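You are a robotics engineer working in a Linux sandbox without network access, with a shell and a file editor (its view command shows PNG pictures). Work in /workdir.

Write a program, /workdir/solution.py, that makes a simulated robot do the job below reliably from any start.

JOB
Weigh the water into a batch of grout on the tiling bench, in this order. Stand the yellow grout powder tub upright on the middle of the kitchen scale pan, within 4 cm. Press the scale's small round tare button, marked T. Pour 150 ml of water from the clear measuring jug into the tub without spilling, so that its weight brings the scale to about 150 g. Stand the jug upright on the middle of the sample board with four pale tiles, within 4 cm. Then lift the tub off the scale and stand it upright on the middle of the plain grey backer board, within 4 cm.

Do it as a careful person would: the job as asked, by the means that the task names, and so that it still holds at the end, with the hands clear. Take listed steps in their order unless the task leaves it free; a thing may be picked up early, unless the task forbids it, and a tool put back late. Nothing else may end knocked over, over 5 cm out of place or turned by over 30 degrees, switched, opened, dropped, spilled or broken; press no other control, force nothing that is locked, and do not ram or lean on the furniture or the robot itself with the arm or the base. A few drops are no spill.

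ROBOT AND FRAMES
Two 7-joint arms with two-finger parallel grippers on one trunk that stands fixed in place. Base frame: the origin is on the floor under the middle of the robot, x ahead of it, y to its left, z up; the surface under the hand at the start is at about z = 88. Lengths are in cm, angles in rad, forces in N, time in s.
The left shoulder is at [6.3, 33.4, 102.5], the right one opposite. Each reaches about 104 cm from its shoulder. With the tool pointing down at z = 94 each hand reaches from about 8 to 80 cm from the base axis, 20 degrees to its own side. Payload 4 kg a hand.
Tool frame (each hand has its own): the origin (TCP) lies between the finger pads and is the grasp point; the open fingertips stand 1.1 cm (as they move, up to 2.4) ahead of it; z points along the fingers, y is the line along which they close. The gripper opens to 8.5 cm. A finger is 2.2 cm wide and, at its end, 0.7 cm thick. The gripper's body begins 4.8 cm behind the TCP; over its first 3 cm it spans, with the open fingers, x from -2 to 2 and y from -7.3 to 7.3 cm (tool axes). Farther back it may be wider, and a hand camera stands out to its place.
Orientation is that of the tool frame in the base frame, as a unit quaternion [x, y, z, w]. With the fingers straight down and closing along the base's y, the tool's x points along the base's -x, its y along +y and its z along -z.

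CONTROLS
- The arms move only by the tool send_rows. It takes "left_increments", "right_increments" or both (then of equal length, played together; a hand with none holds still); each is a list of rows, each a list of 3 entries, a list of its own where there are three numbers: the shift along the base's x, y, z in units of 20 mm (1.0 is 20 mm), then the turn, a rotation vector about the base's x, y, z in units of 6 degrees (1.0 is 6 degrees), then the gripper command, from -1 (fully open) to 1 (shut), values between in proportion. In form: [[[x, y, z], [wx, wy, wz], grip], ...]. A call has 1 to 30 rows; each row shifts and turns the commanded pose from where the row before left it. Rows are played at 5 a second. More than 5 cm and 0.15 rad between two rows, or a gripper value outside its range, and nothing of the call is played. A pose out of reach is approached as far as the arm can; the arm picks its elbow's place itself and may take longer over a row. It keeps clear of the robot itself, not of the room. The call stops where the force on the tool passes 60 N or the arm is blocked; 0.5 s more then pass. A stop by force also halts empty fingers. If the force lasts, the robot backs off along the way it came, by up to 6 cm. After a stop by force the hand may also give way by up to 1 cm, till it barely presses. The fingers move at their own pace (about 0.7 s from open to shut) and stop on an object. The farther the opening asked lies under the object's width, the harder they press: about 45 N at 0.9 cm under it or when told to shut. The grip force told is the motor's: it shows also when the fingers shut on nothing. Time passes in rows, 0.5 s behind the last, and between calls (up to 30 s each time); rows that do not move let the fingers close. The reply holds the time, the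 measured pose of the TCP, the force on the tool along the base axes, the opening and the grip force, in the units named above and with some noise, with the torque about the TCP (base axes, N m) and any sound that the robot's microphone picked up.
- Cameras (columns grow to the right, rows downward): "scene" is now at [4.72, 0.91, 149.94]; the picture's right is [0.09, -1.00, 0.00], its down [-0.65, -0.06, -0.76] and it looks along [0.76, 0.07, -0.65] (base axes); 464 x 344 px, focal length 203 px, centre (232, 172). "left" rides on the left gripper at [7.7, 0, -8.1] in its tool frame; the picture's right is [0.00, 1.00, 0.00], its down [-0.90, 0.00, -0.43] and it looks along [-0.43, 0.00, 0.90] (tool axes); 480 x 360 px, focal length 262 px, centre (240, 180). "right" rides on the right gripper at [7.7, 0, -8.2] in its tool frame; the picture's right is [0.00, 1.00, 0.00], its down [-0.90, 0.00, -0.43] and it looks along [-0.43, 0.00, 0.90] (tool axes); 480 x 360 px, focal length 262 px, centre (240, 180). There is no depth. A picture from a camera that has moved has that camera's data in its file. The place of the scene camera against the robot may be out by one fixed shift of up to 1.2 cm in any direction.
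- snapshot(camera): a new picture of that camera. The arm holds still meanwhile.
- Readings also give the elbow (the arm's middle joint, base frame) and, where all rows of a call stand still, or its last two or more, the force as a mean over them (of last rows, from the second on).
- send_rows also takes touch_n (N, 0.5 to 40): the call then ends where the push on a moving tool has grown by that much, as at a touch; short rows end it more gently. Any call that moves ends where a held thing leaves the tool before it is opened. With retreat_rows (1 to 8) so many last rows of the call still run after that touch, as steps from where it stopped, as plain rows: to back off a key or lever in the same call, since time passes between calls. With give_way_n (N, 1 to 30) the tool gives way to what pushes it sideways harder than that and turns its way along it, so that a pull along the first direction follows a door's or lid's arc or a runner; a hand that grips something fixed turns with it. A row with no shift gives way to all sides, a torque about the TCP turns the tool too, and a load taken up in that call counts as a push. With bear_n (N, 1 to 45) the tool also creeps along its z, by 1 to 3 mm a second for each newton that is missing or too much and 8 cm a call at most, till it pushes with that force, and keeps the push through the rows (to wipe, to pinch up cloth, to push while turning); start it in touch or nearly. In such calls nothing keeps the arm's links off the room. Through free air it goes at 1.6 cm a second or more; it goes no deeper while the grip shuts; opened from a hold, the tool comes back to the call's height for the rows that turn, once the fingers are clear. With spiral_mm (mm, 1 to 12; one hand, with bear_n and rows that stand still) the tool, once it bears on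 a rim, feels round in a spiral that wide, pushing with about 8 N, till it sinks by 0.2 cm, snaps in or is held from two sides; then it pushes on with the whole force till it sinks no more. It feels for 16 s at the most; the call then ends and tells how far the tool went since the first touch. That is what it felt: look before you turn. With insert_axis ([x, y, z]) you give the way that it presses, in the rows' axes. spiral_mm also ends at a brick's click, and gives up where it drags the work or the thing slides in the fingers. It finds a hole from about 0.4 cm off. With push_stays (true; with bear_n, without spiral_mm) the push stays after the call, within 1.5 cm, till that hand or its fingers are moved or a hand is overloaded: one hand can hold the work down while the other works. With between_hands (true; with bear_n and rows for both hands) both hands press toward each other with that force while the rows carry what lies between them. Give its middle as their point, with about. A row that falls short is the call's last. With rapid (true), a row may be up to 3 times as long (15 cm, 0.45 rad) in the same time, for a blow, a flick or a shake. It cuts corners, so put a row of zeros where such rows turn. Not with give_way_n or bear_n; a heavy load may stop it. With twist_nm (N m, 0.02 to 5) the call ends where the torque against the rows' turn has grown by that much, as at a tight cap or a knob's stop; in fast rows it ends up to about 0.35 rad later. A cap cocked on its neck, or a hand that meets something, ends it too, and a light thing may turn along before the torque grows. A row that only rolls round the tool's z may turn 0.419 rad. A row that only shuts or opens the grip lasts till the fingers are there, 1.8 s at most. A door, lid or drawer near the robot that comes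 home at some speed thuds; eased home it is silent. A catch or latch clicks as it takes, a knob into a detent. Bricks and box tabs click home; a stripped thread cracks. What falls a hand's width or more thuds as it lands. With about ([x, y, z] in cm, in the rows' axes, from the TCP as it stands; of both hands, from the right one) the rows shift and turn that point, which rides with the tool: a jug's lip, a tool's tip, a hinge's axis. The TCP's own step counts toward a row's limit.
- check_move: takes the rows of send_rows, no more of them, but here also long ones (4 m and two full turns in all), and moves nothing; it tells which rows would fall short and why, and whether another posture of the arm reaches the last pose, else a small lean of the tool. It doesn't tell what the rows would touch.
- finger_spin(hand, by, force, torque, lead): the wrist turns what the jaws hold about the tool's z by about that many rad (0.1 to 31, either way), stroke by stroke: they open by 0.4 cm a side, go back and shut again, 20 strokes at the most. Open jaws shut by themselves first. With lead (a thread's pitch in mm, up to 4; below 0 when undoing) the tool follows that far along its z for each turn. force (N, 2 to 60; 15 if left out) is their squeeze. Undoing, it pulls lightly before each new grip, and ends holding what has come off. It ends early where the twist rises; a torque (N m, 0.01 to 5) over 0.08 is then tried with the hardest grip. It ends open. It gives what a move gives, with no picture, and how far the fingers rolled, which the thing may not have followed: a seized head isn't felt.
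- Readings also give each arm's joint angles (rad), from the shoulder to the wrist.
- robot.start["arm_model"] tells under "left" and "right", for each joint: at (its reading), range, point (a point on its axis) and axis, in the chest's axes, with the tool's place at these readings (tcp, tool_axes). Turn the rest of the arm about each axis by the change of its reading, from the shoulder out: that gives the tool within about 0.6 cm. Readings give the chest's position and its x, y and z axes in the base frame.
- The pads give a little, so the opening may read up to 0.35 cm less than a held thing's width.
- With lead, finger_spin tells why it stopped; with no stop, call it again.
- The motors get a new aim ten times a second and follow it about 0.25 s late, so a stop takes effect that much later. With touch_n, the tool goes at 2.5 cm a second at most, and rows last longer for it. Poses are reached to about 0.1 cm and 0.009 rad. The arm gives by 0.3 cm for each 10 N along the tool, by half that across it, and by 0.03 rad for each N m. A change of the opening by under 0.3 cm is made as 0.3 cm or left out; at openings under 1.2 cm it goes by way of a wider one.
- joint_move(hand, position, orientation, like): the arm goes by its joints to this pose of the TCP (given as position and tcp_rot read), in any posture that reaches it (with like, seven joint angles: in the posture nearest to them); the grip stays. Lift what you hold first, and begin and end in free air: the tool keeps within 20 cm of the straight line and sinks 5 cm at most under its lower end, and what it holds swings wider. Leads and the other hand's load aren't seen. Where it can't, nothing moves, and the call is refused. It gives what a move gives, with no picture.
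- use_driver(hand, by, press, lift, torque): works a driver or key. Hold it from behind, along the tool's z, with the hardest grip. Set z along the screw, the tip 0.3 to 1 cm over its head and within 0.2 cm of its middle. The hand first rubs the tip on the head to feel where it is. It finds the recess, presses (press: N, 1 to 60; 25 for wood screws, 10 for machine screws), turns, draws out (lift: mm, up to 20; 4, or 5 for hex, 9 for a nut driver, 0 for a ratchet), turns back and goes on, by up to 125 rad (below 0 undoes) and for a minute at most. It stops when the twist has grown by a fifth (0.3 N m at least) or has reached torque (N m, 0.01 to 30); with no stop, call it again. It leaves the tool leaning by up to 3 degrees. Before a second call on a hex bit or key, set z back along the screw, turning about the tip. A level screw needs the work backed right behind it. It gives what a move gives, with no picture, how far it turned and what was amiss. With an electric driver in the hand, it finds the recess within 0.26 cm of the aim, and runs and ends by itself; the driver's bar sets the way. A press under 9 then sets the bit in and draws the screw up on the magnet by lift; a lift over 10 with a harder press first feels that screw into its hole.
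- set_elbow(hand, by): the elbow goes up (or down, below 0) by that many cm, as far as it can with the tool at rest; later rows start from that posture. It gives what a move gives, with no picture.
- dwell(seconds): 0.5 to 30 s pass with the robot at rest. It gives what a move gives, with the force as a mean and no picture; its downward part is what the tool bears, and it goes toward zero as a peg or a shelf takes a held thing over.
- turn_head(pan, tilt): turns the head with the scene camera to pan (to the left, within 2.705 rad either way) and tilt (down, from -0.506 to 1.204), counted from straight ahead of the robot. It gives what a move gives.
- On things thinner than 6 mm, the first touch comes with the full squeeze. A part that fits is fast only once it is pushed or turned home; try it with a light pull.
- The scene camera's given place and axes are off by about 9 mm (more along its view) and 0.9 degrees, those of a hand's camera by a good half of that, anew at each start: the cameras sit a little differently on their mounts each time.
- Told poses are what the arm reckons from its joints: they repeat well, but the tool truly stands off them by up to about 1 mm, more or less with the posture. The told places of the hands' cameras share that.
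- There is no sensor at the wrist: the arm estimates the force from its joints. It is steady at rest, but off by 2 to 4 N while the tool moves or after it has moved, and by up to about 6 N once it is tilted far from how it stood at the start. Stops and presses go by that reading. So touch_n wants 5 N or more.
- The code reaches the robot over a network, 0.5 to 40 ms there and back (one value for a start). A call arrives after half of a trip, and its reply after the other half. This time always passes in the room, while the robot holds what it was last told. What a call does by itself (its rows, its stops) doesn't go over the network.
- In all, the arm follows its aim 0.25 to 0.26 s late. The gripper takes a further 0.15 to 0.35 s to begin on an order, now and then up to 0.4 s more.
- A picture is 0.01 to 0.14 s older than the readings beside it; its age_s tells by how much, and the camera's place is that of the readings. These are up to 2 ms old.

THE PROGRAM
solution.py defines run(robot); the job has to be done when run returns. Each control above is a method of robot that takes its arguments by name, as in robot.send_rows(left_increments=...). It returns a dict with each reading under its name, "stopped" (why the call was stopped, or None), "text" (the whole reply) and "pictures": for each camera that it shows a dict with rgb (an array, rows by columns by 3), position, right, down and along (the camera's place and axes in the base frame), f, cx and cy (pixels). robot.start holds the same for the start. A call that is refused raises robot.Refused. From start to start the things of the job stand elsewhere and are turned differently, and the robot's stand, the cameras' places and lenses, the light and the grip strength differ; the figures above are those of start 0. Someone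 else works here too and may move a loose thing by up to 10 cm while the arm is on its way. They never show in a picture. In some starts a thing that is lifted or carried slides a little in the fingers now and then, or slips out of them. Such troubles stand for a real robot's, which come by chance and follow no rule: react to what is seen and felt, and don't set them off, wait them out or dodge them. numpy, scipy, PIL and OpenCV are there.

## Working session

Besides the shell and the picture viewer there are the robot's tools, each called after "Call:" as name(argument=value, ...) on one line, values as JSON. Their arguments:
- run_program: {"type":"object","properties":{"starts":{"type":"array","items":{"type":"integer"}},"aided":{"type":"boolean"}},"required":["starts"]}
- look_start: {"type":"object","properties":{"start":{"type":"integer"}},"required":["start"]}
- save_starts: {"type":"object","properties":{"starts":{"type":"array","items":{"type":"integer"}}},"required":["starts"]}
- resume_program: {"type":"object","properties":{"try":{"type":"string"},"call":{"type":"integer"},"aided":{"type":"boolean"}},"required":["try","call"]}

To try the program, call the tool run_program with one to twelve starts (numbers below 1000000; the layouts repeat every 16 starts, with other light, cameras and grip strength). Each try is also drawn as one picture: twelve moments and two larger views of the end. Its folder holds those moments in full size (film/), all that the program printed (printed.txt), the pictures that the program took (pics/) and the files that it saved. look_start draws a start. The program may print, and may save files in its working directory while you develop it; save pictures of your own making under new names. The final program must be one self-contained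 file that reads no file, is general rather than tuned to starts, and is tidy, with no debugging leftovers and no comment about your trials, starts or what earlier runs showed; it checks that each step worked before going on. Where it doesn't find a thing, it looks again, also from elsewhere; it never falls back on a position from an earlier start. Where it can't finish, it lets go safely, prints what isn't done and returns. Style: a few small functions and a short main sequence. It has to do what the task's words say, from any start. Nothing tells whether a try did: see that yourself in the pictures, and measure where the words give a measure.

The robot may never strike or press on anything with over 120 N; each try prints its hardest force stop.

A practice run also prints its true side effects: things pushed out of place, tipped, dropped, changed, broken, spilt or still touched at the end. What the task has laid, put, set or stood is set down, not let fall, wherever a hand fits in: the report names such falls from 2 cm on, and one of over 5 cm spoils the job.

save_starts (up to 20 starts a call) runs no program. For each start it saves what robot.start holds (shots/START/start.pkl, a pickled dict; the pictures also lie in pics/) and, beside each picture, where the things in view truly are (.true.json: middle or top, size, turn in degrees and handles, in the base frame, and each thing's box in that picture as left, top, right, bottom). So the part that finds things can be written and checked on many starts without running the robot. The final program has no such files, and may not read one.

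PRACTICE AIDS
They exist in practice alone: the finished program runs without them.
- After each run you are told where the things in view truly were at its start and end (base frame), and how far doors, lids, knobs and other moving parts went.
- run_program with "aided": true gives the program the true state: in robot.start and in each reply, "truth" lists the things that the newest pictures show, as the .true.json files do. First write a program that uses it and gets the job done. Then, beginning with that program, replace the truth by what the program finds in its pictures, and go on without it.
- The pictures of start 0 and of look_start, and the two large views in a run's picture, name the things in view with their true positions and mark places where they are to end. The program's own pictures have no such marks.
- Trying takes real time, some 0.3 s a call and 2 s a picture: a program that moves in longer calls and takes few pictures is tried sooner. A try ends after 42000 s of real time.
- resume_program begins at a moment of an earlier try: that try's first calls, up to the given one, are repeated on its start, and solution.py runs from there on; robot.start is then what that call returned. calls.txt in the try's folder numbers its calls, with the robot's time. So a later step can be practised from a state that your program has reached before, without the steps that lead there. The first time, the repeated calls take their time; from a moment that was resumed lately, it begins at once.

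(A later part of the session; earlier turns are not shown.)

```bash
cd /workdir; cat src/20_plan.py; cat src/30_bot.py
```

```text
# ---------------------------------------------------------------- planning

# Balls (x, y, z, radius) that cover the hand, in the tool frame, and what it carries.
HAND_BALLS = np.array([[0, 0, 0.5, 1.7], [0, 2, -3, 2.3], [0, -2, -3, 2.3], [0, 3.8, -7.5, 2.9], [0, -3.8, -7.5, 2.9],
                       [0, 0, -12, 4.2], [0, 0, -17, 4.7], [0, 0, -22.5, 4.8],
                       [8.3, 0, -9.5, 2.3], [5.5, 2.5, -17, 3], [5.5, -2.5, -17, 3]])
TUB_BALLS = np.array([[0, 0, 5, 5.3], [0, 0, 9.5, 6]])
JUG_BALLS = np.array([[-JUG_LIP, 0, -10, 5], [-JUG_LIP, 0, -3.5, 5.8], [-1.5, 0, -1, 1.7]])
CAMERA_AT = np.array([7.7, 0, -8.1])
DICE = 9  # the numbers that make up a way


class Arm:
    """Kinematics of one arm, for many postures at once."""

    def __init__(self, start, hand):
        model = start["arm_model"][hand]
        chest, axes = np.array(start["chest position"]), np.array(start["chest axes"])
        self.side = HANDS[hand]
        self.at, self.limits = np.array(model["at"]), np.array(model["range"]).T
        self.axis = np.array(model["axis"]) @ axes
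        self.axis /= np.linalg.norm(self.axis, axis=1, keepdims=True)
        self.point = chest + np.array([*model["point"], model["tcp"]]) @ axes
        self.tool = Rotation.from_matrix((np.array(model["tool_axes"]) @ axes).T).as_matrix()

    def forward(self, q):
        """The points of the joints and the TCP, the joints' axes and the tool's rotation."""
        R = np.broadcast_to(np.eye(3), (len(q), 3, 3))
        points, axes = [np.broadcast_to(self.point[0], (len(q), 3))], []
        for j, K in enumerate(np.cross(np.eye(3), self.axis[:, None])):
            angle = (q[:, j] - self.at[j])[:, None, None]
            axes.append(R @ self.axis[j])
            R = R @ (np.eye(3) + np.sin(angle) * K + (1 - np.cos(angle)) * (K @ K))
            points.append(points[-1] + R @ (self.point[j + 1] - self.point[j]))
        return np.stack(points, 1), np.stack(axes, 1), R @ self.tool

    def follow(self, q, p, R, steps):
        """Move postures toward tool poses, elbow up; returns them and how far they fall short."""
        for _ in range(steps):
            points, axes, tool = self.forward(q)
            twist = Rotation.from_matrix(R @ tool.transpose(0, 2, 1)).as_rotvec()
            error = np.hstack([(p - points[:, 7]) / 30, twist])
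            size = np.linalg.norm(error, axis=1, keepdims=True)
            J = np.concatenate([np.cross(axes, points[:, 7:] - points[:, :7]) / 30, axes], 2)
            Jt = J.transpose(0, 2, 1)
            rise = np.cross(axes, points[:, 3:4] - points[:, :7])[..., 2] * (np.arange(7) < 3) / 150
            wanted = error / np.maximum(1, size / 0.5) - rotate(Jt, rise)
            q = q + rise + (J @ np.linalg.solve(Jt @ J + 1e-3 * np.eye(6), wanted[..., None]))[..., 0]
        return q, size[:, 0]

    def posture(self, p, R, other_wrist):
        """Elbow-up postures for tool poses, with either of the wrist's two solutions."""
        reach = p - 28 * R[:, :, 2] - self.point[1]
        q = vector(-self.side * np.arctan2(reach[:, 1], reach[:, 0]), 0.3, 0, 1.6, 0, 0.8, 0)
        q, short = self.follow(q, p, R, 25)
        swap = (q[:, 5] < 0) != other_wrist
        q[swap] = q[swap] * [1, 1, 1, 1, 1, -1, 1] + [0, 0, 0, 0, np.pi, 0, np.pi]
        return wrapped(q, 2 * np.pi), short

    def balls(self, q):
        """Balls that cover the arm and its hand."""
        points, _, R = self.forward(q)
        shoulder, elbow, wrist = points[:, 1], points[:, 3], points[:, 5]
        arm = [(shoulder + (elbow - shoulder) * t, r) for t, r in ((0, 7), (0.33, 5.5), (0.66, 5.5), (1, 7.5))]
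        arm += [(elbow + (wrist - elbow) * t, r) for t, r in ((0.35, 5), (0.68, 5), (1, 6.3))]
        arm = np.stack([vector(*centre.T, r) for centre, r in arm], 1)
        return np.concatenate([arm, carried(HAND_BALLS, points[:, 7], R)], 1)

    def slack(self, q):
        """How far postures stay from the ends of the joints and from a stretched elbow."""
        return np.minimum(np.minimum(q - self.limits[0], self.limits[1] - q).min(-1), q[..., 3] - 0.25)


def carried(balls, p, R):
    centres = p[..., None, :] + balls[:, :3] @ np.swapaxes(R, -1, -2)
    return np.concatenate([centres, np.broadcast_to(balls[:, 3:], (*centres.shape[:-1], 1))], -1)


def block(x, y, z, radius=0.0):
    """An obstacle: a box over the given ranges, widened sideways by a radius."""
    return np.array([np.mean(x), np.mean(y), np.mean(z), np.ptp(x) / 2, np.ptp(y) / 2, np.ptp(z) / 2, radius])


def clearance(balls, blocks, others=()):
    """The least gap of each set of balls to the blocks and to other balls."""
    x, y, z, r = np.moveaxis(balls.astype(np.float32), -1, 0).copy()
    gap = np.full(x.shape, 50, np.float32)
    for cx, cy, cz, hx, hy, hz, radius in np.array(blocks, np.float32).reshape(-1, 7):
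        side = np.sqrt(np.maximum(abs(x - cx) - hx, 0) ** 2 + np.maximum(abs(y - cy) - hy, 0) ** 2) - radius
        gap = np.minimum(gap, np.sqrt(np.maximum(side, 0) ** 2 + np.maximum(abs(z - cz) - hz, 0) ** 2))
    for cx, cy, cz, radius in np.array(others, np.float32).reshape(-1, 4):
        gap = np.minimum(gap, np.sqrt((x - cx) ** 2 + (y - cy) ** 2 + (z - cz) ** 2) - radius)
    return (gap - r).min(-1)


def obstacles(seen, without=None):
    """The room and the things on the bench as blocks."""
    blocks = [block((0, 150), (-150, 150), (0, BENCH)), block(0, 0, (0, 140), 6), block(0, 0, (138, 165), 11)]
    if "shelf" in seen:
        x, y = seen["shelf"][:2]
        blocks += [block((x + 17, 150), (-150, 150), (0, 200)), block((x - 2, 150), (-150, y + 2), (SHELF_UNDER, 200)),
                   block((x + 9, 150), (-150, y + 2), (109, 200))]
    if "cutter" in seen:
        x, y = seen["cutter"][:2]
        blocks += [block((x - 10, x + 10), (-150, y), (0, 91)), block((x - 6, x + 6), (-150, y - 1.5), (0, 102)),
                   block((x - 2, x + 2), (-150, y - 10), (0, 109.5), 2), block((x, x + 22), (-150, y - 15), (0, 108))]
    if without != "tub" and "tub" in seen:
        blocks.append(block(*seen["tub"][:2], (0, floor_at(seen, seen["tub"]) + TUB_HEIGHT), 6))
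    if without != "jug" and "jug" in seen:
        top = floor_at(seen, seen["jug"]) + JUG_HEIGHT
        for along, radius in ((0, 5.8), (5, 2.5), (-8.5, 1.8)):
            blocks.append(block(*placed(seen["jug"], (along, 0))[:2], (0, top), radius))
    return blocks


def between(keys, step, turn):
    """Fill in a path of keys (x, y, z, yaw, pitch) along its last axis but one; also gives each one's place in it."""
    change = np.diff(keys, axis=-2)
    need = np.maximum(np.linalg.norm(change[..., :3], axis=-1) / step, np.linalg.norm(change[..., 3:], axis=-1) / turn)
    counts = np.ceil(need.reshape(-1, need.shape[-1]).max(0) + 1e-6).astype(int)
    legs = np.repeat(np.arange(len(counts)), counts)
    part = np.concatenate([np.arange(1, n + 1) / n for n in counts])
    return keys[..., legs, :] + change[..., legs, :] * part[:, None], legs + part


def tool_poses(keys, offset, frame):
    """Tool poses for keys of a point that rides with the tool; offset and frame give the tool in that point's axes."""
    R = turned(keys[..., 3], keys[..., 4])
    return keys[..., :3] + rotate(R, offset), R @ frame


def rate_paths(bot, hand, other_wrist, way, seen, thing):
    """Rate many ways of one hand by their clearance and the slack left in the joints."""
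    arm, count = bot.arms[hand], len(way.keys)
    others, blocks = bot.balls(bot.other(hand)), obstacles(seen, thing)
    q, short = arm.posture(*tool_poses(way.keys[:, 0], way.offset, way.frame), other_wrist)
    swing = bot.joints(hand) + (q - bot.joints(hand))[:, None] * np.linspace(0.2, 1, 7)[:, None]
    gap = clearance(arm.balls(swing.reshape(-1, 7)), obstacles(seen), others).reshape(count, -1).min(1) - 1.5
    path = [(q, gap, short)]
    keys, places = between(way.keys, 7, 18)
    p, R = tool_poses(keys, way.offset[:, None], way.frame[:, None])
    for k, place in enumerate(places):
        q, short = arm.follow(q, p[:, k], R[:, k], 3)
        gap = clearance(arm.balls(q), blocks, others)
        if any(low <= place <= high for low, high in way.loaded):
            load = carried(way.load, keys[:, k, :3], turned(keys[:, k, 3], keys[:, k, 4]))
            gap = np.minimum(gap, clearance(load, blocks[1:], others))
        path.append((q, gap, short))
    postures, gap, short = (np.stack(each, 1) for each in zip(*path))
    slack, travel = arm.slack(postures), abs(np.diff(postures, axis=1)).sum((1, 2))
    margin = np.minimum(np.minimum(gap, slack * 15), (0.03 - short) * 250)
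    safety = margin.min(1)
    score = (np.clip(safety, -3, 4) + 3 * np.clip(margin, -30, 2).mean(1) + 0.1 * np.minimum(gap.min(1), 8)
             + np.minimum(slack.min(1), 0.5) - 0.04 * travel - way.cost)
    return [SimpleNamespace(hand=hand, score=score[i], safety=safety[i], posture=postures[i, 0], keys=way.keys[i],
                            offset=way.offset[i], frame=way.frame[i]) for i in range(count)]


def search(bot, propose, seen, thing=None, hands=HANDS):
    """Safe plans, best first. propose(hand, dice) makes ways out of rows of numbers from 0 to 1.

    The best of many random throws are varied, each for itself, in ever fewer lines and ever more finely."""
    found, planned_for = [], dict(seen)
    for hand, other_wrist in product(hands, (False, True)):
        dice = bot.random.random((300, 1, DICE))
        for lines, spread in ((20, 0.2), (15, 0.13), (8, 0.08), (4, 0.04), (1, 0)):
            throws = dice.reshape(-1, DICE)
            plans = rate_paths(bot, hand, other_wrist, propose(hand, throws.T), seen, thing)
            for plan, thrown in zip(plans, throws):
                plan.propose, plan.dice, plan.seen = propose, thrown, planned_for
            found += [plan for plan in plans if plan.safety > 0.3]
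            scores = np.reshape([plan.score for plan in plans], dice.shape[:2])
            best = dice[np.arange(len(dice)), scores.argmax(1)][np.argsort(-scores.max(1))[:lines], None]
            dice = np.clip(np.hstack([best, best + bot.random.normal(0, spread, (lines, 120 // lines, DICE))]), 0, 1)
    return sorted(found, key=lambda plan: -plan.score)


def refresh(plan):
    """Lay a plan's keys out anew for where things were last seen."""
    plan.keys = plan.propose(plan.hand, plan.dice[:, None]).keys[0]


def span(die, low, high):
    return low + (high - low) * die


def outward(hand, place):
    """The yaw from a shoulder toward a place."""
    return bearing([place[0] - 6.3, place[1] - 33.4 * HANDS[hand]])


def stack_keys(*keys):
    return np.stack(np.broadcast_arrays(*keys), 1)


def shifted(key, shift):
    return key + np.concatenate([shift, np.zeros((*np.shape(shift)[:-1], 2))], -1)


def halfway(a, b, die_x, die_y):
    return shifted((a + b) / 2, 25 * vector(2 * die_x - 1, 2 * die_y - 1, 0) ** 3)


def tub_ways(seen, onto):
    """Pinch the tub's slanted wall at the side of its rim and carry it low to a goal. The keys are of its foot."""
    def propose(hand, dice):
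        tub, goal = seen["tub"], seen[onto]
        lean, side, flipped = span(dice[0], 28, 58), np.where(dice[1] < 0.5, 1, -1), dice[2] < 0.3
        frame = Rotation.from_euler("x", -5.5 * side[:, None], degrees=True).as_matrix() @ tool_frame(0, lean, flipped)
        depth = np.interp(lean, [35, 45, 58], [2.2, 1.5, 0.4])
        offset = vector(0.2, side * (5.7 - 0.1 * depth), TUB_HEIGHT - depth)
        yaw_from = outward(hand, tub) + span(dice[3], -100, 100)
        yaw_to = outward(hand, goal) + span(dice[4], -100, 100)
        pick, put = vector(*tub[:2], floor_at(seen, tub), yaw_from, 0), vector(*goal[:2], TOPS[onto], yaw_to, 0)
        lifted, over = vector(*tub[:2], CARRY, yaw_from, 0), vector(*goal[:2], TOPS[onto] + 3, yaw_to, 0)
        back_from, back_to = (rotate(turned(yaw), [-1, 0, 0]) for yaw in (yaw_from, yaw_to))
        keys = stack_keys(shifted(pick, 9 * back_from + [0, 0, 13]), shifted(pick, 2 * back_from + [0, 0, 6]), pick,
                          lifted, halfway(lifted, over, *dice[5:7]), over, put,
                          shifted(put, 2 * back_to + [0, 0, 5]), shifted(put, 14 * back_to + [0, 0, 6]))
        detour = np.linalg.norm(np.diff(keys[:, 3:6, :2], axis=1), axis=2).sum(1)
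        return SimpleNamespace(keys=keys, offset=offset, frame=frame, load=TUB_BALLS, loaded=[(3.3, 5)],
                               cost=0.02 * detour + 0.3 * flipped - 0.7 * depth)
    return propose


POUR_PATH = np.array([[0, -9, 6], [30, -3.5, 5], [45, -2.2, 4.4], [55, -1.8, 3.4], [65, -1.8, 2.9], [100, -1.8, 2.6]])


def pour_key(tub, yaw, pitch):
    """The key of the jug's lip at a pitch; POUR_PATH holds pitch, reach from the tub's axis, height over its rim."""
    ahead, up = (np.interp(pitch, POUR_PATH[:, 0], column) for column in POUR_PATH.T[1:])
    lip = rotate(turned(yaw), vector(ahead, 0, up)) + [tub[0], tub[1], TOPS["scale"] + TUB_HEIGHT]
    return vector(*np.moveaxis(lip, -1, 0), yaw, pitch)


def standing_key(place, foot, yaw):
    """The key of the jug's lip when the jug stands upright at a place."""
    lip = rotate(turned(yaw), [JUG_LIP, 0, JUG_HEIGHT]) + [place[0], place[1], foot]
    return vector(*np.moveaxis(lip, -1, 0), yaw, 0)


def jug_ways(seen, pouring, any_yaw=False):
    """Take the handle's upright bar from the side, pour if asked, and go to the tiles. The keys are of the lip."""
    def propose(hand, dice):
        lean, side = span(dice[0], 58, 80), np.where(dice[1] < 0.5, 90, -90)
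        frame = turned(0, -3) @ tool_frame(side, lean)
        offset = [-JUG_LIP - JUG_BAR, 0, 9.3 - JUG_HEIGHT] - 0.9 * frame[:, :, 2]
        start = outward(hand, seen["jug"])
        yaw_from = start - side + (span(dice[8], -90, 90) if any_yaw else wrapped(seen["jug"][2] + side - start))
        yaw_pour = np.where(side > 0, span(dice[2], -180, -130), span(dice[2], -40, -8))
        yaw_to = outward(hand, seen["tiles"]) + span(dice[3], -110, 60) - side
        pick = standing_key(seen["jug"], floor_at(seen, seen["jug"]), yaw_from)
        put = standing_key(seen["tiles"], TOPS["tiles"], yaw_to)
        lifted, over = standing_key(seen["jug"], CARRY, yaw_from), standing_key(seen["tiles"], CARRY + 0.5, yaw_to)
        back_from, back_to = (-rotate(turned(yaw), frame[:, :, 2]) for yaw in (yaw_from, yaw_to))
        if pouring:
            ready = pour_key(seen["tub"], yaw_pour, 0)
            tilts = [pour_key(seen["tub"], yaw_pour, pitch) for pitch in (45, 85, 45)]
            middle = [halfway(lifted, ready, *dice[4:6]), ready, *tilts, ready, halfway(ready, over, *dice[6:8])]
        else:
            middle = [halfway(lifted, over, *dice[4:6])]
        keys = stack_keys(shifted(pick, 12 * back_from + [0, 0, 8]), shifted(pick, 6 * back_from), pick, lifted,
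                          *middle, over, put, shifted(put, 6 * back_to), shifted(put, 10 * back_to + [0, 0, 9]))
        detour = np.linalg.norm(np.diff(keys[:, 3:-3, :2], axis=1), axis=2).sum(1)
        loaded = [(3.3, 4.7), (9.3, 11)] if pouring else [(3.3, 5)]
        return SimpleNamespace(keys=keys, offset=offset, frame=frame, load=JUG_BALLS, loaded=loaded,
                               cost=0.015 * detour + 0.01 * abs(wrapped(yaw_from - seen["jug"][2])))
    return propose


def turn_ways(seen, yaw):
    """Pinch the handle from above and turn the jug where it stands. The keys are of its foot."""
    def propose(hand, dice):
        lean = span(dice[0], -6, 20)
        frame = tool_frame(0, lean, dice[1] < 0.5)
        turn = wrapped(yaw - seen["jug"][2])
        turn = np.where(dice[2] < 0.7, turn, turn - 360 * np.sign(turn))
        foot = floor_at(seen, seen["jug"])
        pick, put = (vector(*seen["jug"][:2], foot, seen["jug"][2] + part * turn, 0) for part in (0, 1))
        up = np.array([0, 0, 1.0])
        keys = stack_keys(shifted(pick, 15 * up), shifted(pick, 8 * up), pick, put, shifted(put, 10 * up))
        return SimpleNamespace(keys=keys, offset=vector(-9.0, 0, np.full(len(turn), 11.3)), frame=frame,
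                               loaded=[], cost=0.005 * abs(turn) + 0.1 * np.maximum(0, 5 - lean))
    return propose


def button_ways(seen):
    """Come down on the tare button with shut fingers. The keys are of the fingertips' lowest edge."""
    def propose(hand, dice):
        button = placed(seen["scale"], BUTTON_AT, BUTTON_TOP)
        lean, flipped = span(dice[0], 8, 22), dice[1] < 0.5
        yaw = seen["scale"][2] + span(dice[2], -70, 110)
        frame = tool_frame(0, lean, flipped)
        offset = -2.4 * frame[:, :, 2] + rotate(turned(0, -lean), [0.8, 0, 0])
        on, back = vector(*button, yaw, 0), -rotate(turned(yaw), frame[:, :, 2])
        keys = stack_keys(shifted(on, 17 * back), shifted(on, 4 * back), shifted(on, np.array([0, 0, 1.5])))
        return SimpleNamespace(keys=keys, offset=offset, frame=frame, loaded=[], cost=0.02 * lean)
    return propose


def view_ways(target, yaws=(-70, 70), leans=(5, 35), distances=(32, 42), keep_right=100):
    """Point a hand's camera at a target, with the fingers right of a given y. The keys are of the camera."""
    def propose(hand, dice):
        yaw, lean, distance = span(dice[0], *yaws), span(dice[1], *leans), span(dice[2], *distances)
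        camera = target - tool_frame(yaw, lean)[:, :, 2] * distance[:, None]
        flipped = dice[3] < 0.3
        frame = tool_frame(span(dice[4], -20, 20), lean + np.where(flipped, -1, 1) * span(dice[5], 10, 22), flipped)
        key = vector(*camera.T, yaw, 0)
        keys = stack_keys(shifted(key, np.array([0, 0, 8.0])), key)
        inward = (camera + rotate(turned(yaw) @ frame, [0, 0, 2] - CAMERA_AT))[:, 1] - keep_right
        return SimpleNamespace(keys=keys, offset=-frame @ CAMERA_AT, frame=frame, loaded=[],
                               cost=0.1 * distance + 0.5 * np.maximum(inward, 0))
    return propose


# ---------------------------------------------------------------- moving

class Bot:
    """The robot with its latest readings, what it holds, its cameras' errors and how well it has seen things."""

    def __init__(self, robot):
        self.robot, self.last = robot, dict(robot.start)
        self.arms = {hand: Arm(robot.start, hand) for hand in HANDS}
        self.grip, self.held, self.plan = dict.fromkeys(HANDS, -1.0), None, None
        self.errors, self.doubts = dict.fromkeys(("scene", *HANDS), np.zeros(6)), {}
        self.random = np.random.default_rng(0)

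    def call(self, control, **arguments):
        self.last.update(getattr(self.robot, control)(**arguments))
        return self.last["stopped"]

    def other(self, hand):
        return "left" if hand == "right" else "right"

    def joints(self, hand):
        return np.array(self.last[hand + "_joint angles"])

    def balls(self, hand):
        return self.arms[hand].balls(self.joints(hand)[None])[0]

    def pose(self, hand):
        return np.array(self.last[hand + "_position"]), Rotation.from_quat(self.last[hand + "_tcp_rot"]).as_matrix()

    def rows(self, hand, p, R, start=None, split=True):
        """Rows that lead through poses, from a start pose or else from where the tool is."""
        rows, (p0, R0) = [], start or self.pose(hand)
        for p1, R1 in zip(p, R):
            shift, turn = p1 - p0, Rotation.from_matrix(R1 @ R0.T).as_rotvec()
            n = 1 + split * int(max(np.linalg.norm(shift) / 4.8, np.linalg.norm(turn) / 0.145))
            rows += [[(shift / n / 2).tolist(), (np.degrees(turn) / n / 6).tolist(), self.grip[hand]]] * n
            p0, R0 = p1, R1
        return rows

    def play(self, hand, rows, **options):
        """Send rows; returns why they were stopped, or None."""
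        for first in range(0, len(rows), 30):
            stopped = self.call("send_rows", **{hand + "_increments": rows[first:first + 30]}, **options)
            if stopped:
                return stopped
        return None

    def shift(self, hand, by, **options):
        p, R = self.pose(hand)
        return self.play(hand, self.rows(hand, [p + by], [R]), **options)

    def fingers(self, hand, opening):
        """Drive the fingers to an opening in cm; returns the opening they reach."""
        self.grip[hand] = 1 - opening / 4.25
        self.play(hand, [[[0, 0, 0], [0, 0, 0], self.grip[hand]]])
        return self.last[hand + "_opening"]

    def swing(self, hand, p, R, posture):
        """Go to a pose by the joints; returns whether the arm got there."""
        try:
            stopped = self.call("joint_move", hand=hand, position=p.tolist(),
                                orientation=Rotation.from_matrix(R).as_quat().tolist(), like=posture.tolist())
        except self.robot.Refused:
            return False
        return not stopped

    def look(self, camera):
        self.call("snapshot", camera=camera)
        return self.last["pictures"][camera]


def move(bot, plan, keys, **options):
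    """Send a plan's hand through keys; returns why it was stopped, or None."""
    poses = tool_poses(np.reshape(keys, (-1, 5)), plan.offset, plan.frame) if len(keys) else ([], [])
    return bot.play(plan.hand, bot.rows(plan.hand, *poses), **options)


def go(bot, plan, keys, step=3.0, turn=6.0, **options):
    """Follow keys from the first on, in rows of a given shift and turn at most."""
    return move(bot, plan, between(keys, step, turn)[0], **options)


def reachable(bot, plan):
    keys = np.repeat(plan.keys, 2, 0)
    rows = bot.rows(plan.hand, *tool_poses((keys[1:-1] + keys[2:]) / 2, plan.offset, plan.frame), split=False)
    return "fall short" not in bot.robot.check_move(**{plan.hand + "_increments": rows})["text"]


def begin(bot, plans, what):
    """Bring a hand to the start of the best plan that the robot confirms it can follow."""
    tried = []
    for plan in plans:
        if len(tried) < 8 and all(plan.hand != old.hand or abs(plan.dice - old.dice).max() > 0.15 for old in tried):
            if tried and plan.hand != tried[-1].hand:
                park(bot, tried[-1].hand)
            tried.append(plan)
            p, R = tool_poses(plan.keys[0], plan.offset, plan.frame)
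            if bot.swing(plan.hand, p, R, plan.posture) and reachable(bot, plan):
                return plan
    raise Trouble(f"found no safe way to {what}")


def park(bot, hand):
    """Put a hand up at its own side, out of the way and out of the head's view."""
    p, R = np.array([36, 58 * HANDS[hand], 126.0]), tool_frame(25 * HANDS[hand], 25)
    now = bot.pose(hand)[0]
    if np.linalg.norm(now - p) < 1:
        return
    if now[2] < 116:
        bot.shift(hand, [min(0, 52 - now[0]), 0, 0])
        bot.shift(hand, [0, 0, 116 - now[2]])
    if not bot.swing(hand, p, R, bot.arms[hand].posture(p[None], R[None], False)[0][0]):
        bot.play(hand, bot.rows(hand, [p], [R]))
```

```bash
cd /workdir; cat dev/x3.py; cat dev/c2.py dev/c4.py dev/l5.py; cat dev/la.py; cat dev/e7.py dev/nopour.py; ls runs | tail -40
```

```text
# experiment: pouring styles
import pickle
GOAL = ["tiles"]
STD = [58, 60, 61, 62, 63, 64, 65, 65.6]
def steps(pitches, off=(0, 0, 0)): return [(p, off) for p in pitches]
HOLD = [65.6] * 5
STYLES = {(75, -5): ("standard", steps(STD + HOLD)),
          (80, 3): ("far wall", steps(STD + HOLD, (4.3, 0, 2))),
          (76, 1): ("centre", steps(STD + HOLD, (-2, 0, 0))),
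          (69, 20): ("fast", steps([65.6] * 8)),
          (64, 0): ("slow", steps(list(np.arange(58.6, 65.7, 0.35)) + HOLD[:3])),
          (84, 10): ("sweep", [(p, (-0.7 * (i % 3), 2.2 * np.sin(i * 2.1), 0)) for i, p in enumerate(STD + HOLD)]),
          (74, -10): ("side wall", steps(STD + HOLD, (1.2, 3.7, 0.7))),
          (82, 14): ("portions", steps([60, 62, 62, 62, 55, 55, 55, 62, 64, 64, 64, 57, 57, 57, 64] + HOLD))}
class Done(Exception): pass
CROPS, LOG = [], []
def note(bot, seen, label, cams=("right",)):
    ws = []
    for cam in cams:
        p = bot.look(cam); v = View(p, bot.errors[cam]); ws.append(weight(v, seen))
        LOG.append(dict(label=label, cam=cam, w=ws[-1], read={k: x for k, x in bot.last.items() if k not in ("pictures", "arm_model", "text", "truth")}, seen=dict(seen), errors=dict(bot.errors)))
        if len(cams) > 1:
            sc = climb(lambda P, s: v.match(scale_model, P * [1, 1, 0], turned(P[:, 2]), s)[0], seen["scale"], (1, 1, 2), 1.5)
            px = v.pixels(placed(sc, np.array(DISPLAY_AT) - (lattice(range(60), range(140)) - [30, 70]) / 18, TOPS["scale"]))[0].reshape(60, 140)
            im = np.vstack([np.zeros((16, 140, 3), np.uint8), cv2.remap(np.asarray(p["rgb"])[..., ::-1].copy(), px.real.astype("f"), px.imag.astype("f"), cv2.INTER_CUBIC)])
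            cv2.putText(im, f"{label} {cam}", (2, 12), 0, 0.42, (0, 255, 255)); CROPS.append(im); cv2.imwrite("display.png", np.hstack(CROPS))
    pickle.dump(dict(log=LOG, **EXTRA), open("log.pkl", "wb"))
    return ws
EXTRA = {}
def to(bot, seen, plan, pitch, off, step=3.0):
    yaw = plan.keys[5, 3]
    key = shifted(pour_key(seen["tub"], yaw, pitch), rotate(turned(yaw), off))
    if np.allclose(key, plan.key):
        return bot.call("dwell", seconds=0.7)
    keys = np.vstack([plan.key, between(np.array([plan.key, key]), 2.5, step)[0]])
    p, R = tool_poses(keys, plan.offset, plan.frame); plan.key, plan.pitch = key, pitch
    bot.play("left", bot.rows("left", p[1:], R[1:], start=(p[0], R[0])))
def pour(bot, seen, plan):
    name, profile = STYLE
    observe(bot, seen, "right"); plan.pitch = 0; EXTRA.update(offset=plan.offset, frame=plan.frame)
    bot.call("dwell", seconds=1.5); note(bot, seen, "start", ("left", "right"))
    tilt(bot, seen, plan, 40); plan.key = pour_key(seen["tub"], plan.keys[5, 3], 40)
    to(bot, seen, plan, 55, profile[0][1]); out = []
    for pitch, off in profile:
        if not DRY: to(bot, seen, plan, pitch, off, 4)
        out.append(f"{pitch:.1f}:{note(bot, seen, 'pour')[0]}")
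    to(bot, seen, plan, 55, profile[-1][1]); to(bot, seen, plan, 40, (0, 0, 0), 4); out.append(str(note(bot, seen, "back")))
    tilt(bot, seen, plan, 0, 4); bot.call("dwell", seconds=1.5); out.append(str(note(bot, seen, "end", ("left", "right"))))
    print(name, *out, flush=True)
    bot.shift("left", rotate(turned(plan.keys[5, 3]), [-5, 0, 0]) + [0, 7, 0])
    seen["jug"] = vector(*load_pose(bot, plan)[0][:2], plan.keys[5, 3]); balls = bot.balls
    extra = np.vstack([carried(JUG_BALLS, load_pose(bot, plan)[0] + rotate(turned(plan.keys[5, 3]), ABOVE_FOOT["jug"]), turned(plan.keys[5, 3]))])
    bot.balls = lambda hand: np.vstack([balls(hand), extra]) if hand == "left" else balls(hand)
    plans = search(bot, tub_ways(seen, "scale"), seen, "tub", ["right"]); bot.balls = balls
    grip = begin(bot, plans, "settle"); bot.fingers("right", 3.6); go(bot, grip, grip.keys[:3], 2.5)
    out = [note(bot, seen, "near", ("left", "right"))]
    for label, moves in (("grip", []), ("slide", [[0.8, 0, 0], [-0.8, 0, 0]]), ("lift", [[0, 0, 1.5], [0, 0, -1.5]])):
        bot.fingers("right", 0)
        for m in moves: bot.shift("right", m)
        bot.fingers("right", 3.2); bot.call("dwell", seconds=1); out.append((label, note(bot, seen, label, ("left", "right"))))
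    print(*out); raise Done
DRY = False
def run(robot):
    global STYLE
    bot, seen = Bot(robot), {}
    tub = next(t["centre"] for t in robot.start["truth"] if "tub" in t["name"])
    STYLE = STYLES[min(STYLES, key=lambda a: apart(tub, a))]
    try:
        for step in ((get_bearings,), (stand_tub, "scale"), (tare,)):
            why = achieve(bot, seen, *step)
            if why: print("FAILED", why)
        for _ in range(8):
            try: add_water(bot, seen)
            except Trouble as t:
                print(t)
                if LOG: break
    except Done: pass
exec(open('dev/off.py').read())
import itertools
def pic(f):
    p={k:(np.array(v) if isinstance(v,list) else v) for k,v in json.load(open(f[:-4]+'.json')).items()}; p['rgb']=cv2.imread(f)[...,::-1].copy(); return p
ims=[]
for run in sorted(glob.glob(sys.argv[1]+'*')):
    fs=[f for f in sorted(glob.glob(run+'/pics/*.png')) if '/000_' not in f]; cams=[f.split('_')[-1][0] for f in fs]
    groups=[list(g) for _,g in itertools.groupby(range(len(fs)),key=lambda i:cams[i])]; g=max(groups,key=len)
    seen=true_seen(int(run.split('start')[1])); seen['tub']=seen['scale'].copy()
    W=[weight(View(pic(fs[i]),np.zeros(6)),seen) for i in g]
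    v=View(pic(fs[g[-1]]),np.zeros(6)); sc=locate(v,'scale',seen)[0]; tub=locate(v,'tub',{**seen,'scale':sc})[0]
    print(run[-4:],'tub off pan middle %.1f'%apart(sc,tub),'| first',W[1],'last',W[-7:])
    print('    ',''.join(c if not g[0]<i<=g[-1] else '' for i,c in enumerate(c if i!=g[0] else '#' for i,c in enumerate(cams))))
    im=cv2.imread(fs[g[-1]])[:260,60:]; cv2.putText(im,run[-4:],(3,18),0,0.6,(0,255,255),2); ims.append(im)
while len(ims)%4: ims.append(ims[0]*0)
cv2.imwrite('dev/m2.png',np.vstack([np.hstack(ims[i:i+4]) for i in range(0,len(ims),4)]))
exec(open('dev/c2.py').read().split('ims=[]')[0])
def crop(f,seen,label=''):
    p=pic(f); v=View(p,np.zeros(6)); rate=lambda P,s:v.match(scale_model,P*[1,1,0],turned(P[:,2]),s)[0]
    sc=climb(rate,seen['scale'],(2,2,3),2)
    pts=placed(sc,np.array(DISPLAY_AT)-(lattice(range(60),range(140))-[30,70])/18,TOPS['scale']); px,d=v.pixels(pts); px=px.reshape(60,140)
    if d.min()<2 or v.sample(v.clear,px).mean()<0.5: return None
    im=np.vstack([np.zeros((16,140,3),np.uint8),cv2.remap(p['rgb'][...,::-1].copy(),px.real.astype('f'),px.imag.astype('f'),cv2.INTER_CUBIC)])
    cv2.putText(im,label,(2,12),0,0.42,(0,255,255)); return im
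def timed(run):
    fs=[f for f in sorted(glob.glob(run+'/pics/*.png')) if '/000_' not in f]; ts=[float(l.split()[1]) for l in open(run+'/calls.txt') if 'snapshot' in l]
    assert len(fs)==len(ts); return list(zip(fs,ts))
if __name__=='__main__' and len(sys.argv)>1:
    run=sys.argv[1]; seen=true_seen(int(run.split('start')[1])); out=[]
    for f,t in timed(run):
        if 60<t<150 or t>236:
            im=crop(f,seen,f"{t:.0f}s {f.split('_')[-1][:-4]}")
            if im is not None: out.append(im)
    while len(out)%10: out.append(out[0]*0)
    cv2.imwrite('dev/m2.png',np.vstack([np.hstack(out[i:i+10]) for i in range(0,len(out),10)]))
exec(open('dev/c4.py').read().split("if __name__")[0])
def cavity(r0,r1,z0=0.4):
    g=lattice(np.arange(-6,6,.08),np.arange(-6,6,.08),np.arange(z0,14.5,.08))+.04
    return g[np.hypot(g[:,0],g[:,1])<r0+(r1-r0)*g[:,2]/14.5]
def vol(c,pitch,lip):
    a=np.radians(pitch); h=-(c[:,0]-lip[0])*np.sin(a)+(c[:,2]-lip[1])*np.cos(a)
    return (h<0).sum()*.08**3
if __name__=='__main__':
  for r0,r1 in ((4.3,5.55),(4.6,5.7)):
    c=cavity(r0,r1); print(r0,r1,'total',len(c)*.08**3,'below z',[(z,round((c[:,2]<z).sum()*.08**3)) for z in (3.65,4.1,5.05,5.55,7,9.75,12.3)])
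    for lip in ((7.3,14.5),(5.7,14.5),(5.4,12)): print('  ',lip,[(p,round(vol(c,p,lip))) for p in range(50,90,4)])
  for run in sorted(glob.glob('runs/016_*')):
    fs=[f for f in sorted(glob.glob(run+'/pics/*.png')) if '/000_' not in f]; cams=[f.split('_')[-1][0] for f in fs]
    groups=[list(g) for _,g in itertools.groupby(range(len(fs)),key=lambda i:cams[i])]; g=max(groups,key=len)
    seen=true_seen(int(run.split('start')[1]))
    W=[weight(View(pic(fs[i]),np.zeros(6)),seen) for i in g][1:]
    pitch,grams,hist,t,out=36,W[0],[(0,W[0])],0,[]
    for w in W[1:-1]:
        flow=max(0,grams-hist[-3:][0][1])/max(0.8,hist[-1][0]-hist[-3:][0][0])
        step=np.clip((150-grams-1.8*flow)/70,0.25 if flow<3 else 0,2 if grams<3 else 1)
        pitch+=step; t+=0.83
        if w is not None: grams=w; hist.append((t,w))
        if grams>0: out.append(f'{pitch:.1f}:{w}')
    print(run[-4:],' '.join(out),'|',W[-1])
exec(open('dev/c4.py').read().split("if __name__")[0])
CAM=np.array([[0,1,0],[-0.9,0,-0.43],[-0.43,0,0.9]]); CAM=CAM/np.linalg.norm(CAM,axis=1,keepdims=True)
class B:
    def __init__(s,p):
        A=np.array([p['right'],p['down'],p['along']]); s.R=Rotation.from_matrix(A.T@CAM).as_matrix(); s.p=p['position']-s.R@CAMERA_AT; s.last={'left_opening':1.0}
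    def pose(s,h): return s.p,s.R
    def balls(s,h): return np.tile([0,0,-500,1.],(18,1))
def held_jug(v,b,start=None):
    z=b.R[:,2]; best=[]
    for side in ((90,-90) if start is None else (start[0],)):
        R=turned(bearing(z)-side); foot=b.p+0.9*z+R@[JUG_BAR,0,-9.3]
        def poses(S):
            turn=Rotation.from_rotvec(S[:,3:]@R.T,degrees=True).as_matrix()
            return b.p+rotate(turn,foot-b.p+S[:,:3]@R.T),turn@R
        rate=lambda S,sl: v.match(jug_model,*poses(S),sl)[0]-abs(S-(0 if start is None else start[1]))@[.01,.01,.005,.001,.001,.002]
        if start is None:
            tr=lattice((-.4,0,.4),(-.8,-.4,0,.4,.8),np.arange(-1.2,.9,.4),(-8,-4,0,4),(-3,0,3),(-3,0,3)); s=tr[np.argmax(rate(tr,0.3))]
        else: s=start[1]
        s=climb(rate,s,(.4,.4,.4,4,3,3),0.3); best.append((rate(s[None],0.15)[0],side,s,*[a[0] for a in poses(s[None])]))
    return max(best,key=lambda e:e[0])
H=np.arange(2.3,6.5,0.02)
def level_fit(v,foot,R,kind):
    def model(eye):
        r=(JUG_FOOT+(JUG_RIM-JUG_FOOT)*H/JUG_HEIGHT-0.2)[:,None]; toward=bearing(eye.T)
        a=np.radians(toward[:,None]+np.linspace(70,290,45))
        return [(kind,1,vector(r*np.cos(a),r*np.sin(a),0))]
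    return v.match(model,foot+H[:,None]*R[:,2],np.broadcast_to(np.eye(3),(len(H),3,3)),0.08)[0]
def in_hand_pair(run):
    fs=[f for f in sorted(glob.glob(run+'/pics/*.png')) if '/000_' not in f]; cams=[f.split('_')[-1][0] for f in fs]
    groups=[list(g) for _,g in itertools.groupby(range(len(fs)),key=lambda i:cams[i])]; g=max(groups,key=len)
    return [f for f in fs[:g[0]] if 'left' in f][-1],[f for f in fs[g[-1]:] if 'left' in f][0]
if __name__=='__main__':
  ims=[]; RES={}
  for run in sum([sorted(glob.glob(a+'*')) for a in sys.argv[1:]],[]):
    st=None; line=[]
    for f in in_hand_pair(run):
        p=pic(f); v=View(p,np.zeros(6)); b=B(p); hide_robot(v,b,'left')
        fit,side,s,foot,R=held_jug(v,b,st); st=(side,s)
        c={k:level_fit(v,foot,R,k) for k in ('line','faint grey')}; tot=c['line']+c['faint grey']
        h=H[np.argmax(tot)]; line.append((H[np.argmax(c['line'])],H[np.argmax(c['faint grey'])],h,tot.max(),fit))
        im=cv2.resize(cv2.imread(f),None,fx=1,fy=1); r=JUG_FOOT+(JUG_RIM-JUG_FOOT)*h/JUG_HEIGHT-0.2
        for pts in (foot+h*R[:,2]+arc(r,0,360,0,40),foot+arc(JUG_RIM,0,360,JUG_HEIGHT,60)@R.T):
            for q in v.pixels(pts)[0]: cv2.circle(im,(int(round(q.real)),int(round(q.imag))),1,(0,0,255),-1)
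        im=im[60:,:240] if side<0 else im[60:,240:]
        cv2.putText(im,f'{run[5:8]} {run.split("start")[1]} {h:.2f}',(3,18),0,0.55,(0,255,255),2); ims.append(im)
    a=np.array(line); print(run[5:],side,a[0].round(2),a[1].round(2),'drop',(a[0]-a[1])[:3].round(2))
  while len(ims)%8: ims.append(ims[0]*0)
  cv2.imwrite('dev/m2.png',np.vstack([np.hstack(ims[i:i+8]) for i in range(0,len(ims),8)]))


import pickle, traceback, time, sys
np.set_printoptions(precision=1,suppress=True,linewidth=170)
NAMES=dict(tub='grout powder tub',jug='measuring jug',scale='kitchen scale pan',tiles='tiled sample board',backer='backer board',cutter='tile snapper carriage')
LOG=[]; ST={}; FULL=open('full.txt','w')
def tag():
    tags=[]; f=sys._getframe()
    while f and f.f_code.co_name!='run': tags.append(f.f_code.co_name); f=f.f_back
    return '/'.join(t for t in tags[::-1] if t[0] not in '<_' and t not in('tag','say','observe','notice','view_of','look','call','play'))
def say(loud,*a):
    s=f"{ST['bot'].last['time']:.0f}s "+' '.join(str(x) for x in a); print(s,file=FULL,flush=True)
    if loud: print(s[:150])
def tpose(k,t):
    c=t.get('centre',t.get('top')); a=np.radians(t.get('yaw',0))
    if k=='jug': return np.array([c[0]-1.35*np.cos(a),c[1]-1.35*np.sin(a),wrapped(t['yaw']+180)])
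    if k=='cutter': return np.array([c[0],c[1]+10,0])
    if k=='scale': return np.array([c[0],c[1],wrapped(t['yaw']+90)])
    return np.array([c[0],c[1],t['yaw']*(k!='tub')],float)
_look=Bot.look
def _look2(bot,cam):
    pic=_look(bot,cam); p=bot.plan
    LOG.append(dict(cam=cam,tag=tag(),read={k:v for k,v in bot.last.items() if k not in('pictures','arm_model','text')},seen=dict(ST.get('seen',{})),held=bot.held,errors=dict(bot.errors),doubts=dict(bot.doubts),**(dict(offset=p.offset,frame=p.frame) if bot.held else {})))
    return pic
Bot.look=_look2
_notice=notice
def notice(bot,seen,cam):
    ST['seen']=seen; old=dict(seen); found=_notice(bot,seen,cam); line=[]
    for k in seen:
        t=next((t for t in bot.last.get('truth',[]) if t['name']==NAMES.get(k)),None); new=k not in old or seen[k] is not old[k]
        if t and k!=bot.held:
            d=seen[k]-tpose(k,t); d[2]=wrapped(d[2],360 if k=='jug' else 180); line.append(f"{k}{'*'*new}{'?'*(k not in found)} {d}")
            if 'get_bearings' not in tag() and (apart(d,(0,0))>1.5 or k=='jug' and abs(d[2])>12 and 'jug/take' in tag()) and ST.get(k)!=tuple(d.round()): ST[k]=tuple(d.round()); say(1,'WRONG',k,d,cam,tag()[-36:])
        if k in old and apart(seen[k],old[k])>2 and 'get_bearings' not in tag(): say(1,'moved',k,seen[k]-old[k],cam,tag()[-36:])
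    say(0,len(LOG)-1,cam,tag(),*line)
    return found
_well=well_held
def well_held(bot,plan):
    ok=_well(bot,plan); say(not ok,'held',ok,bot.held,f"sunk {plan.sunk:.1f} op {bot.last[plan.hand+'_opening']}",tag()[-30:]); return ok
_take=take_hold
def take_hold(bot,seen,plan,*a):
    ok=_take(bot,seen,plan,*a); say(not ok,'take',ok,a[0],plan.hand,f"safety {plan.safety:.1f} op {bot.last[plan.hand+'_opening']} f {bot.last[plan.hand+'_grasp_force']:.0f}"); return ok
_read=read_scale
def read_scale(bot,seen):
    w=_read(bot,seen); p=bot.plan; more=''
    if bot.held=='jug':
        foot,R=load_pose(bot,p); more=f"pitch {getattr(p,'pitch',0):.1f} meas {np.degrees(np.arcsin(-R[2,0])):.1f} lip {foot+R@ABOVE_FOOT['jug']-[*seen['tub'][:2],101.8]} op {bot.last['left_opening']}"
        ST.setdefault('pour',[]).append(f"{getattr(p,'pitch',0):.0f}:{w}")
    say(0,f"({bot.last['time']:.1f}) weight",w,more); return w
_call=Bot.call
def _call2(bot,control,**k):
    ST['bot']=bot; s=_call(bot,control,**k)
    if s and ('as much as was asked' not in s or k.get('touch_n')==15): say(1,control,s[:70],tag()[-30:])
    return s
Bot.call=_call2
_begin=begin
def begin(bot,plans,what):
    try: p=_begin(bot,plans,what)
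    except Trouble: say(1,'NO PLAN',what,len(plans)); raise
    if p is not plans[0] or p.safety<1.5: say(1,'plan',what,plans.index(p) if 0 else '',f'safety {p.safety:.1f} best {plans[0].safety:.1f}')
    return p
_settle=settle_for
def settle_for(bot,plan):
    k=plan.keys[2].copy(); ok=_settle(bot,plan); say(1,'settle',ok,plan.keys[2]-k,bot.pose(plan.hand)[0]-tool_poses(k,plan.offset,plan.frame)[0]); return ok
_run=run
def _run2(robot):
    t0=time.time()
    try: _run(robot)
    except Exception: print(traceback.format_exc()[-500:])
    print(' '.join(ST.get('pour',[]))[-260:])
    pickle.dump(LOG,open('log.pkl','wb')); say(1,'end',len(LOG),'pics',round(time.time()-t0),'s real')
run=_run2

def pour(bot,seen,plan):
    observe(bot,seen,'right'); plan.pitch=0; w=read_scale(bot,seen)
    for a in(20,21,22,23,24,25,26): tilt(bot,seen,plan,a); read_scale(bot,seen)
    tilt(bot,seen,plan,0,4); return 150 if w is not None and not changed(plan.seen,seen) else None
013_start55
013_start57
013_start59
014_start35
015_start35
016_start1013
016_start1017
016_start1018
016_start1019
016_start1020
016_start1021
016_start1022
016_start1023
016_start1024
016_start1025
016_start1026
016_start1027
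017_start10
017_start12
017_start4
017_start6
017_start7
017_start8
018_start12
018_start4
018_start6
018_start7
019_start10
019_start4
019_start7
020_start10
020_start3
021_start0
021_start10
021_start12
021_start3
021_start4
021_start6
021_start7
021_start8
```

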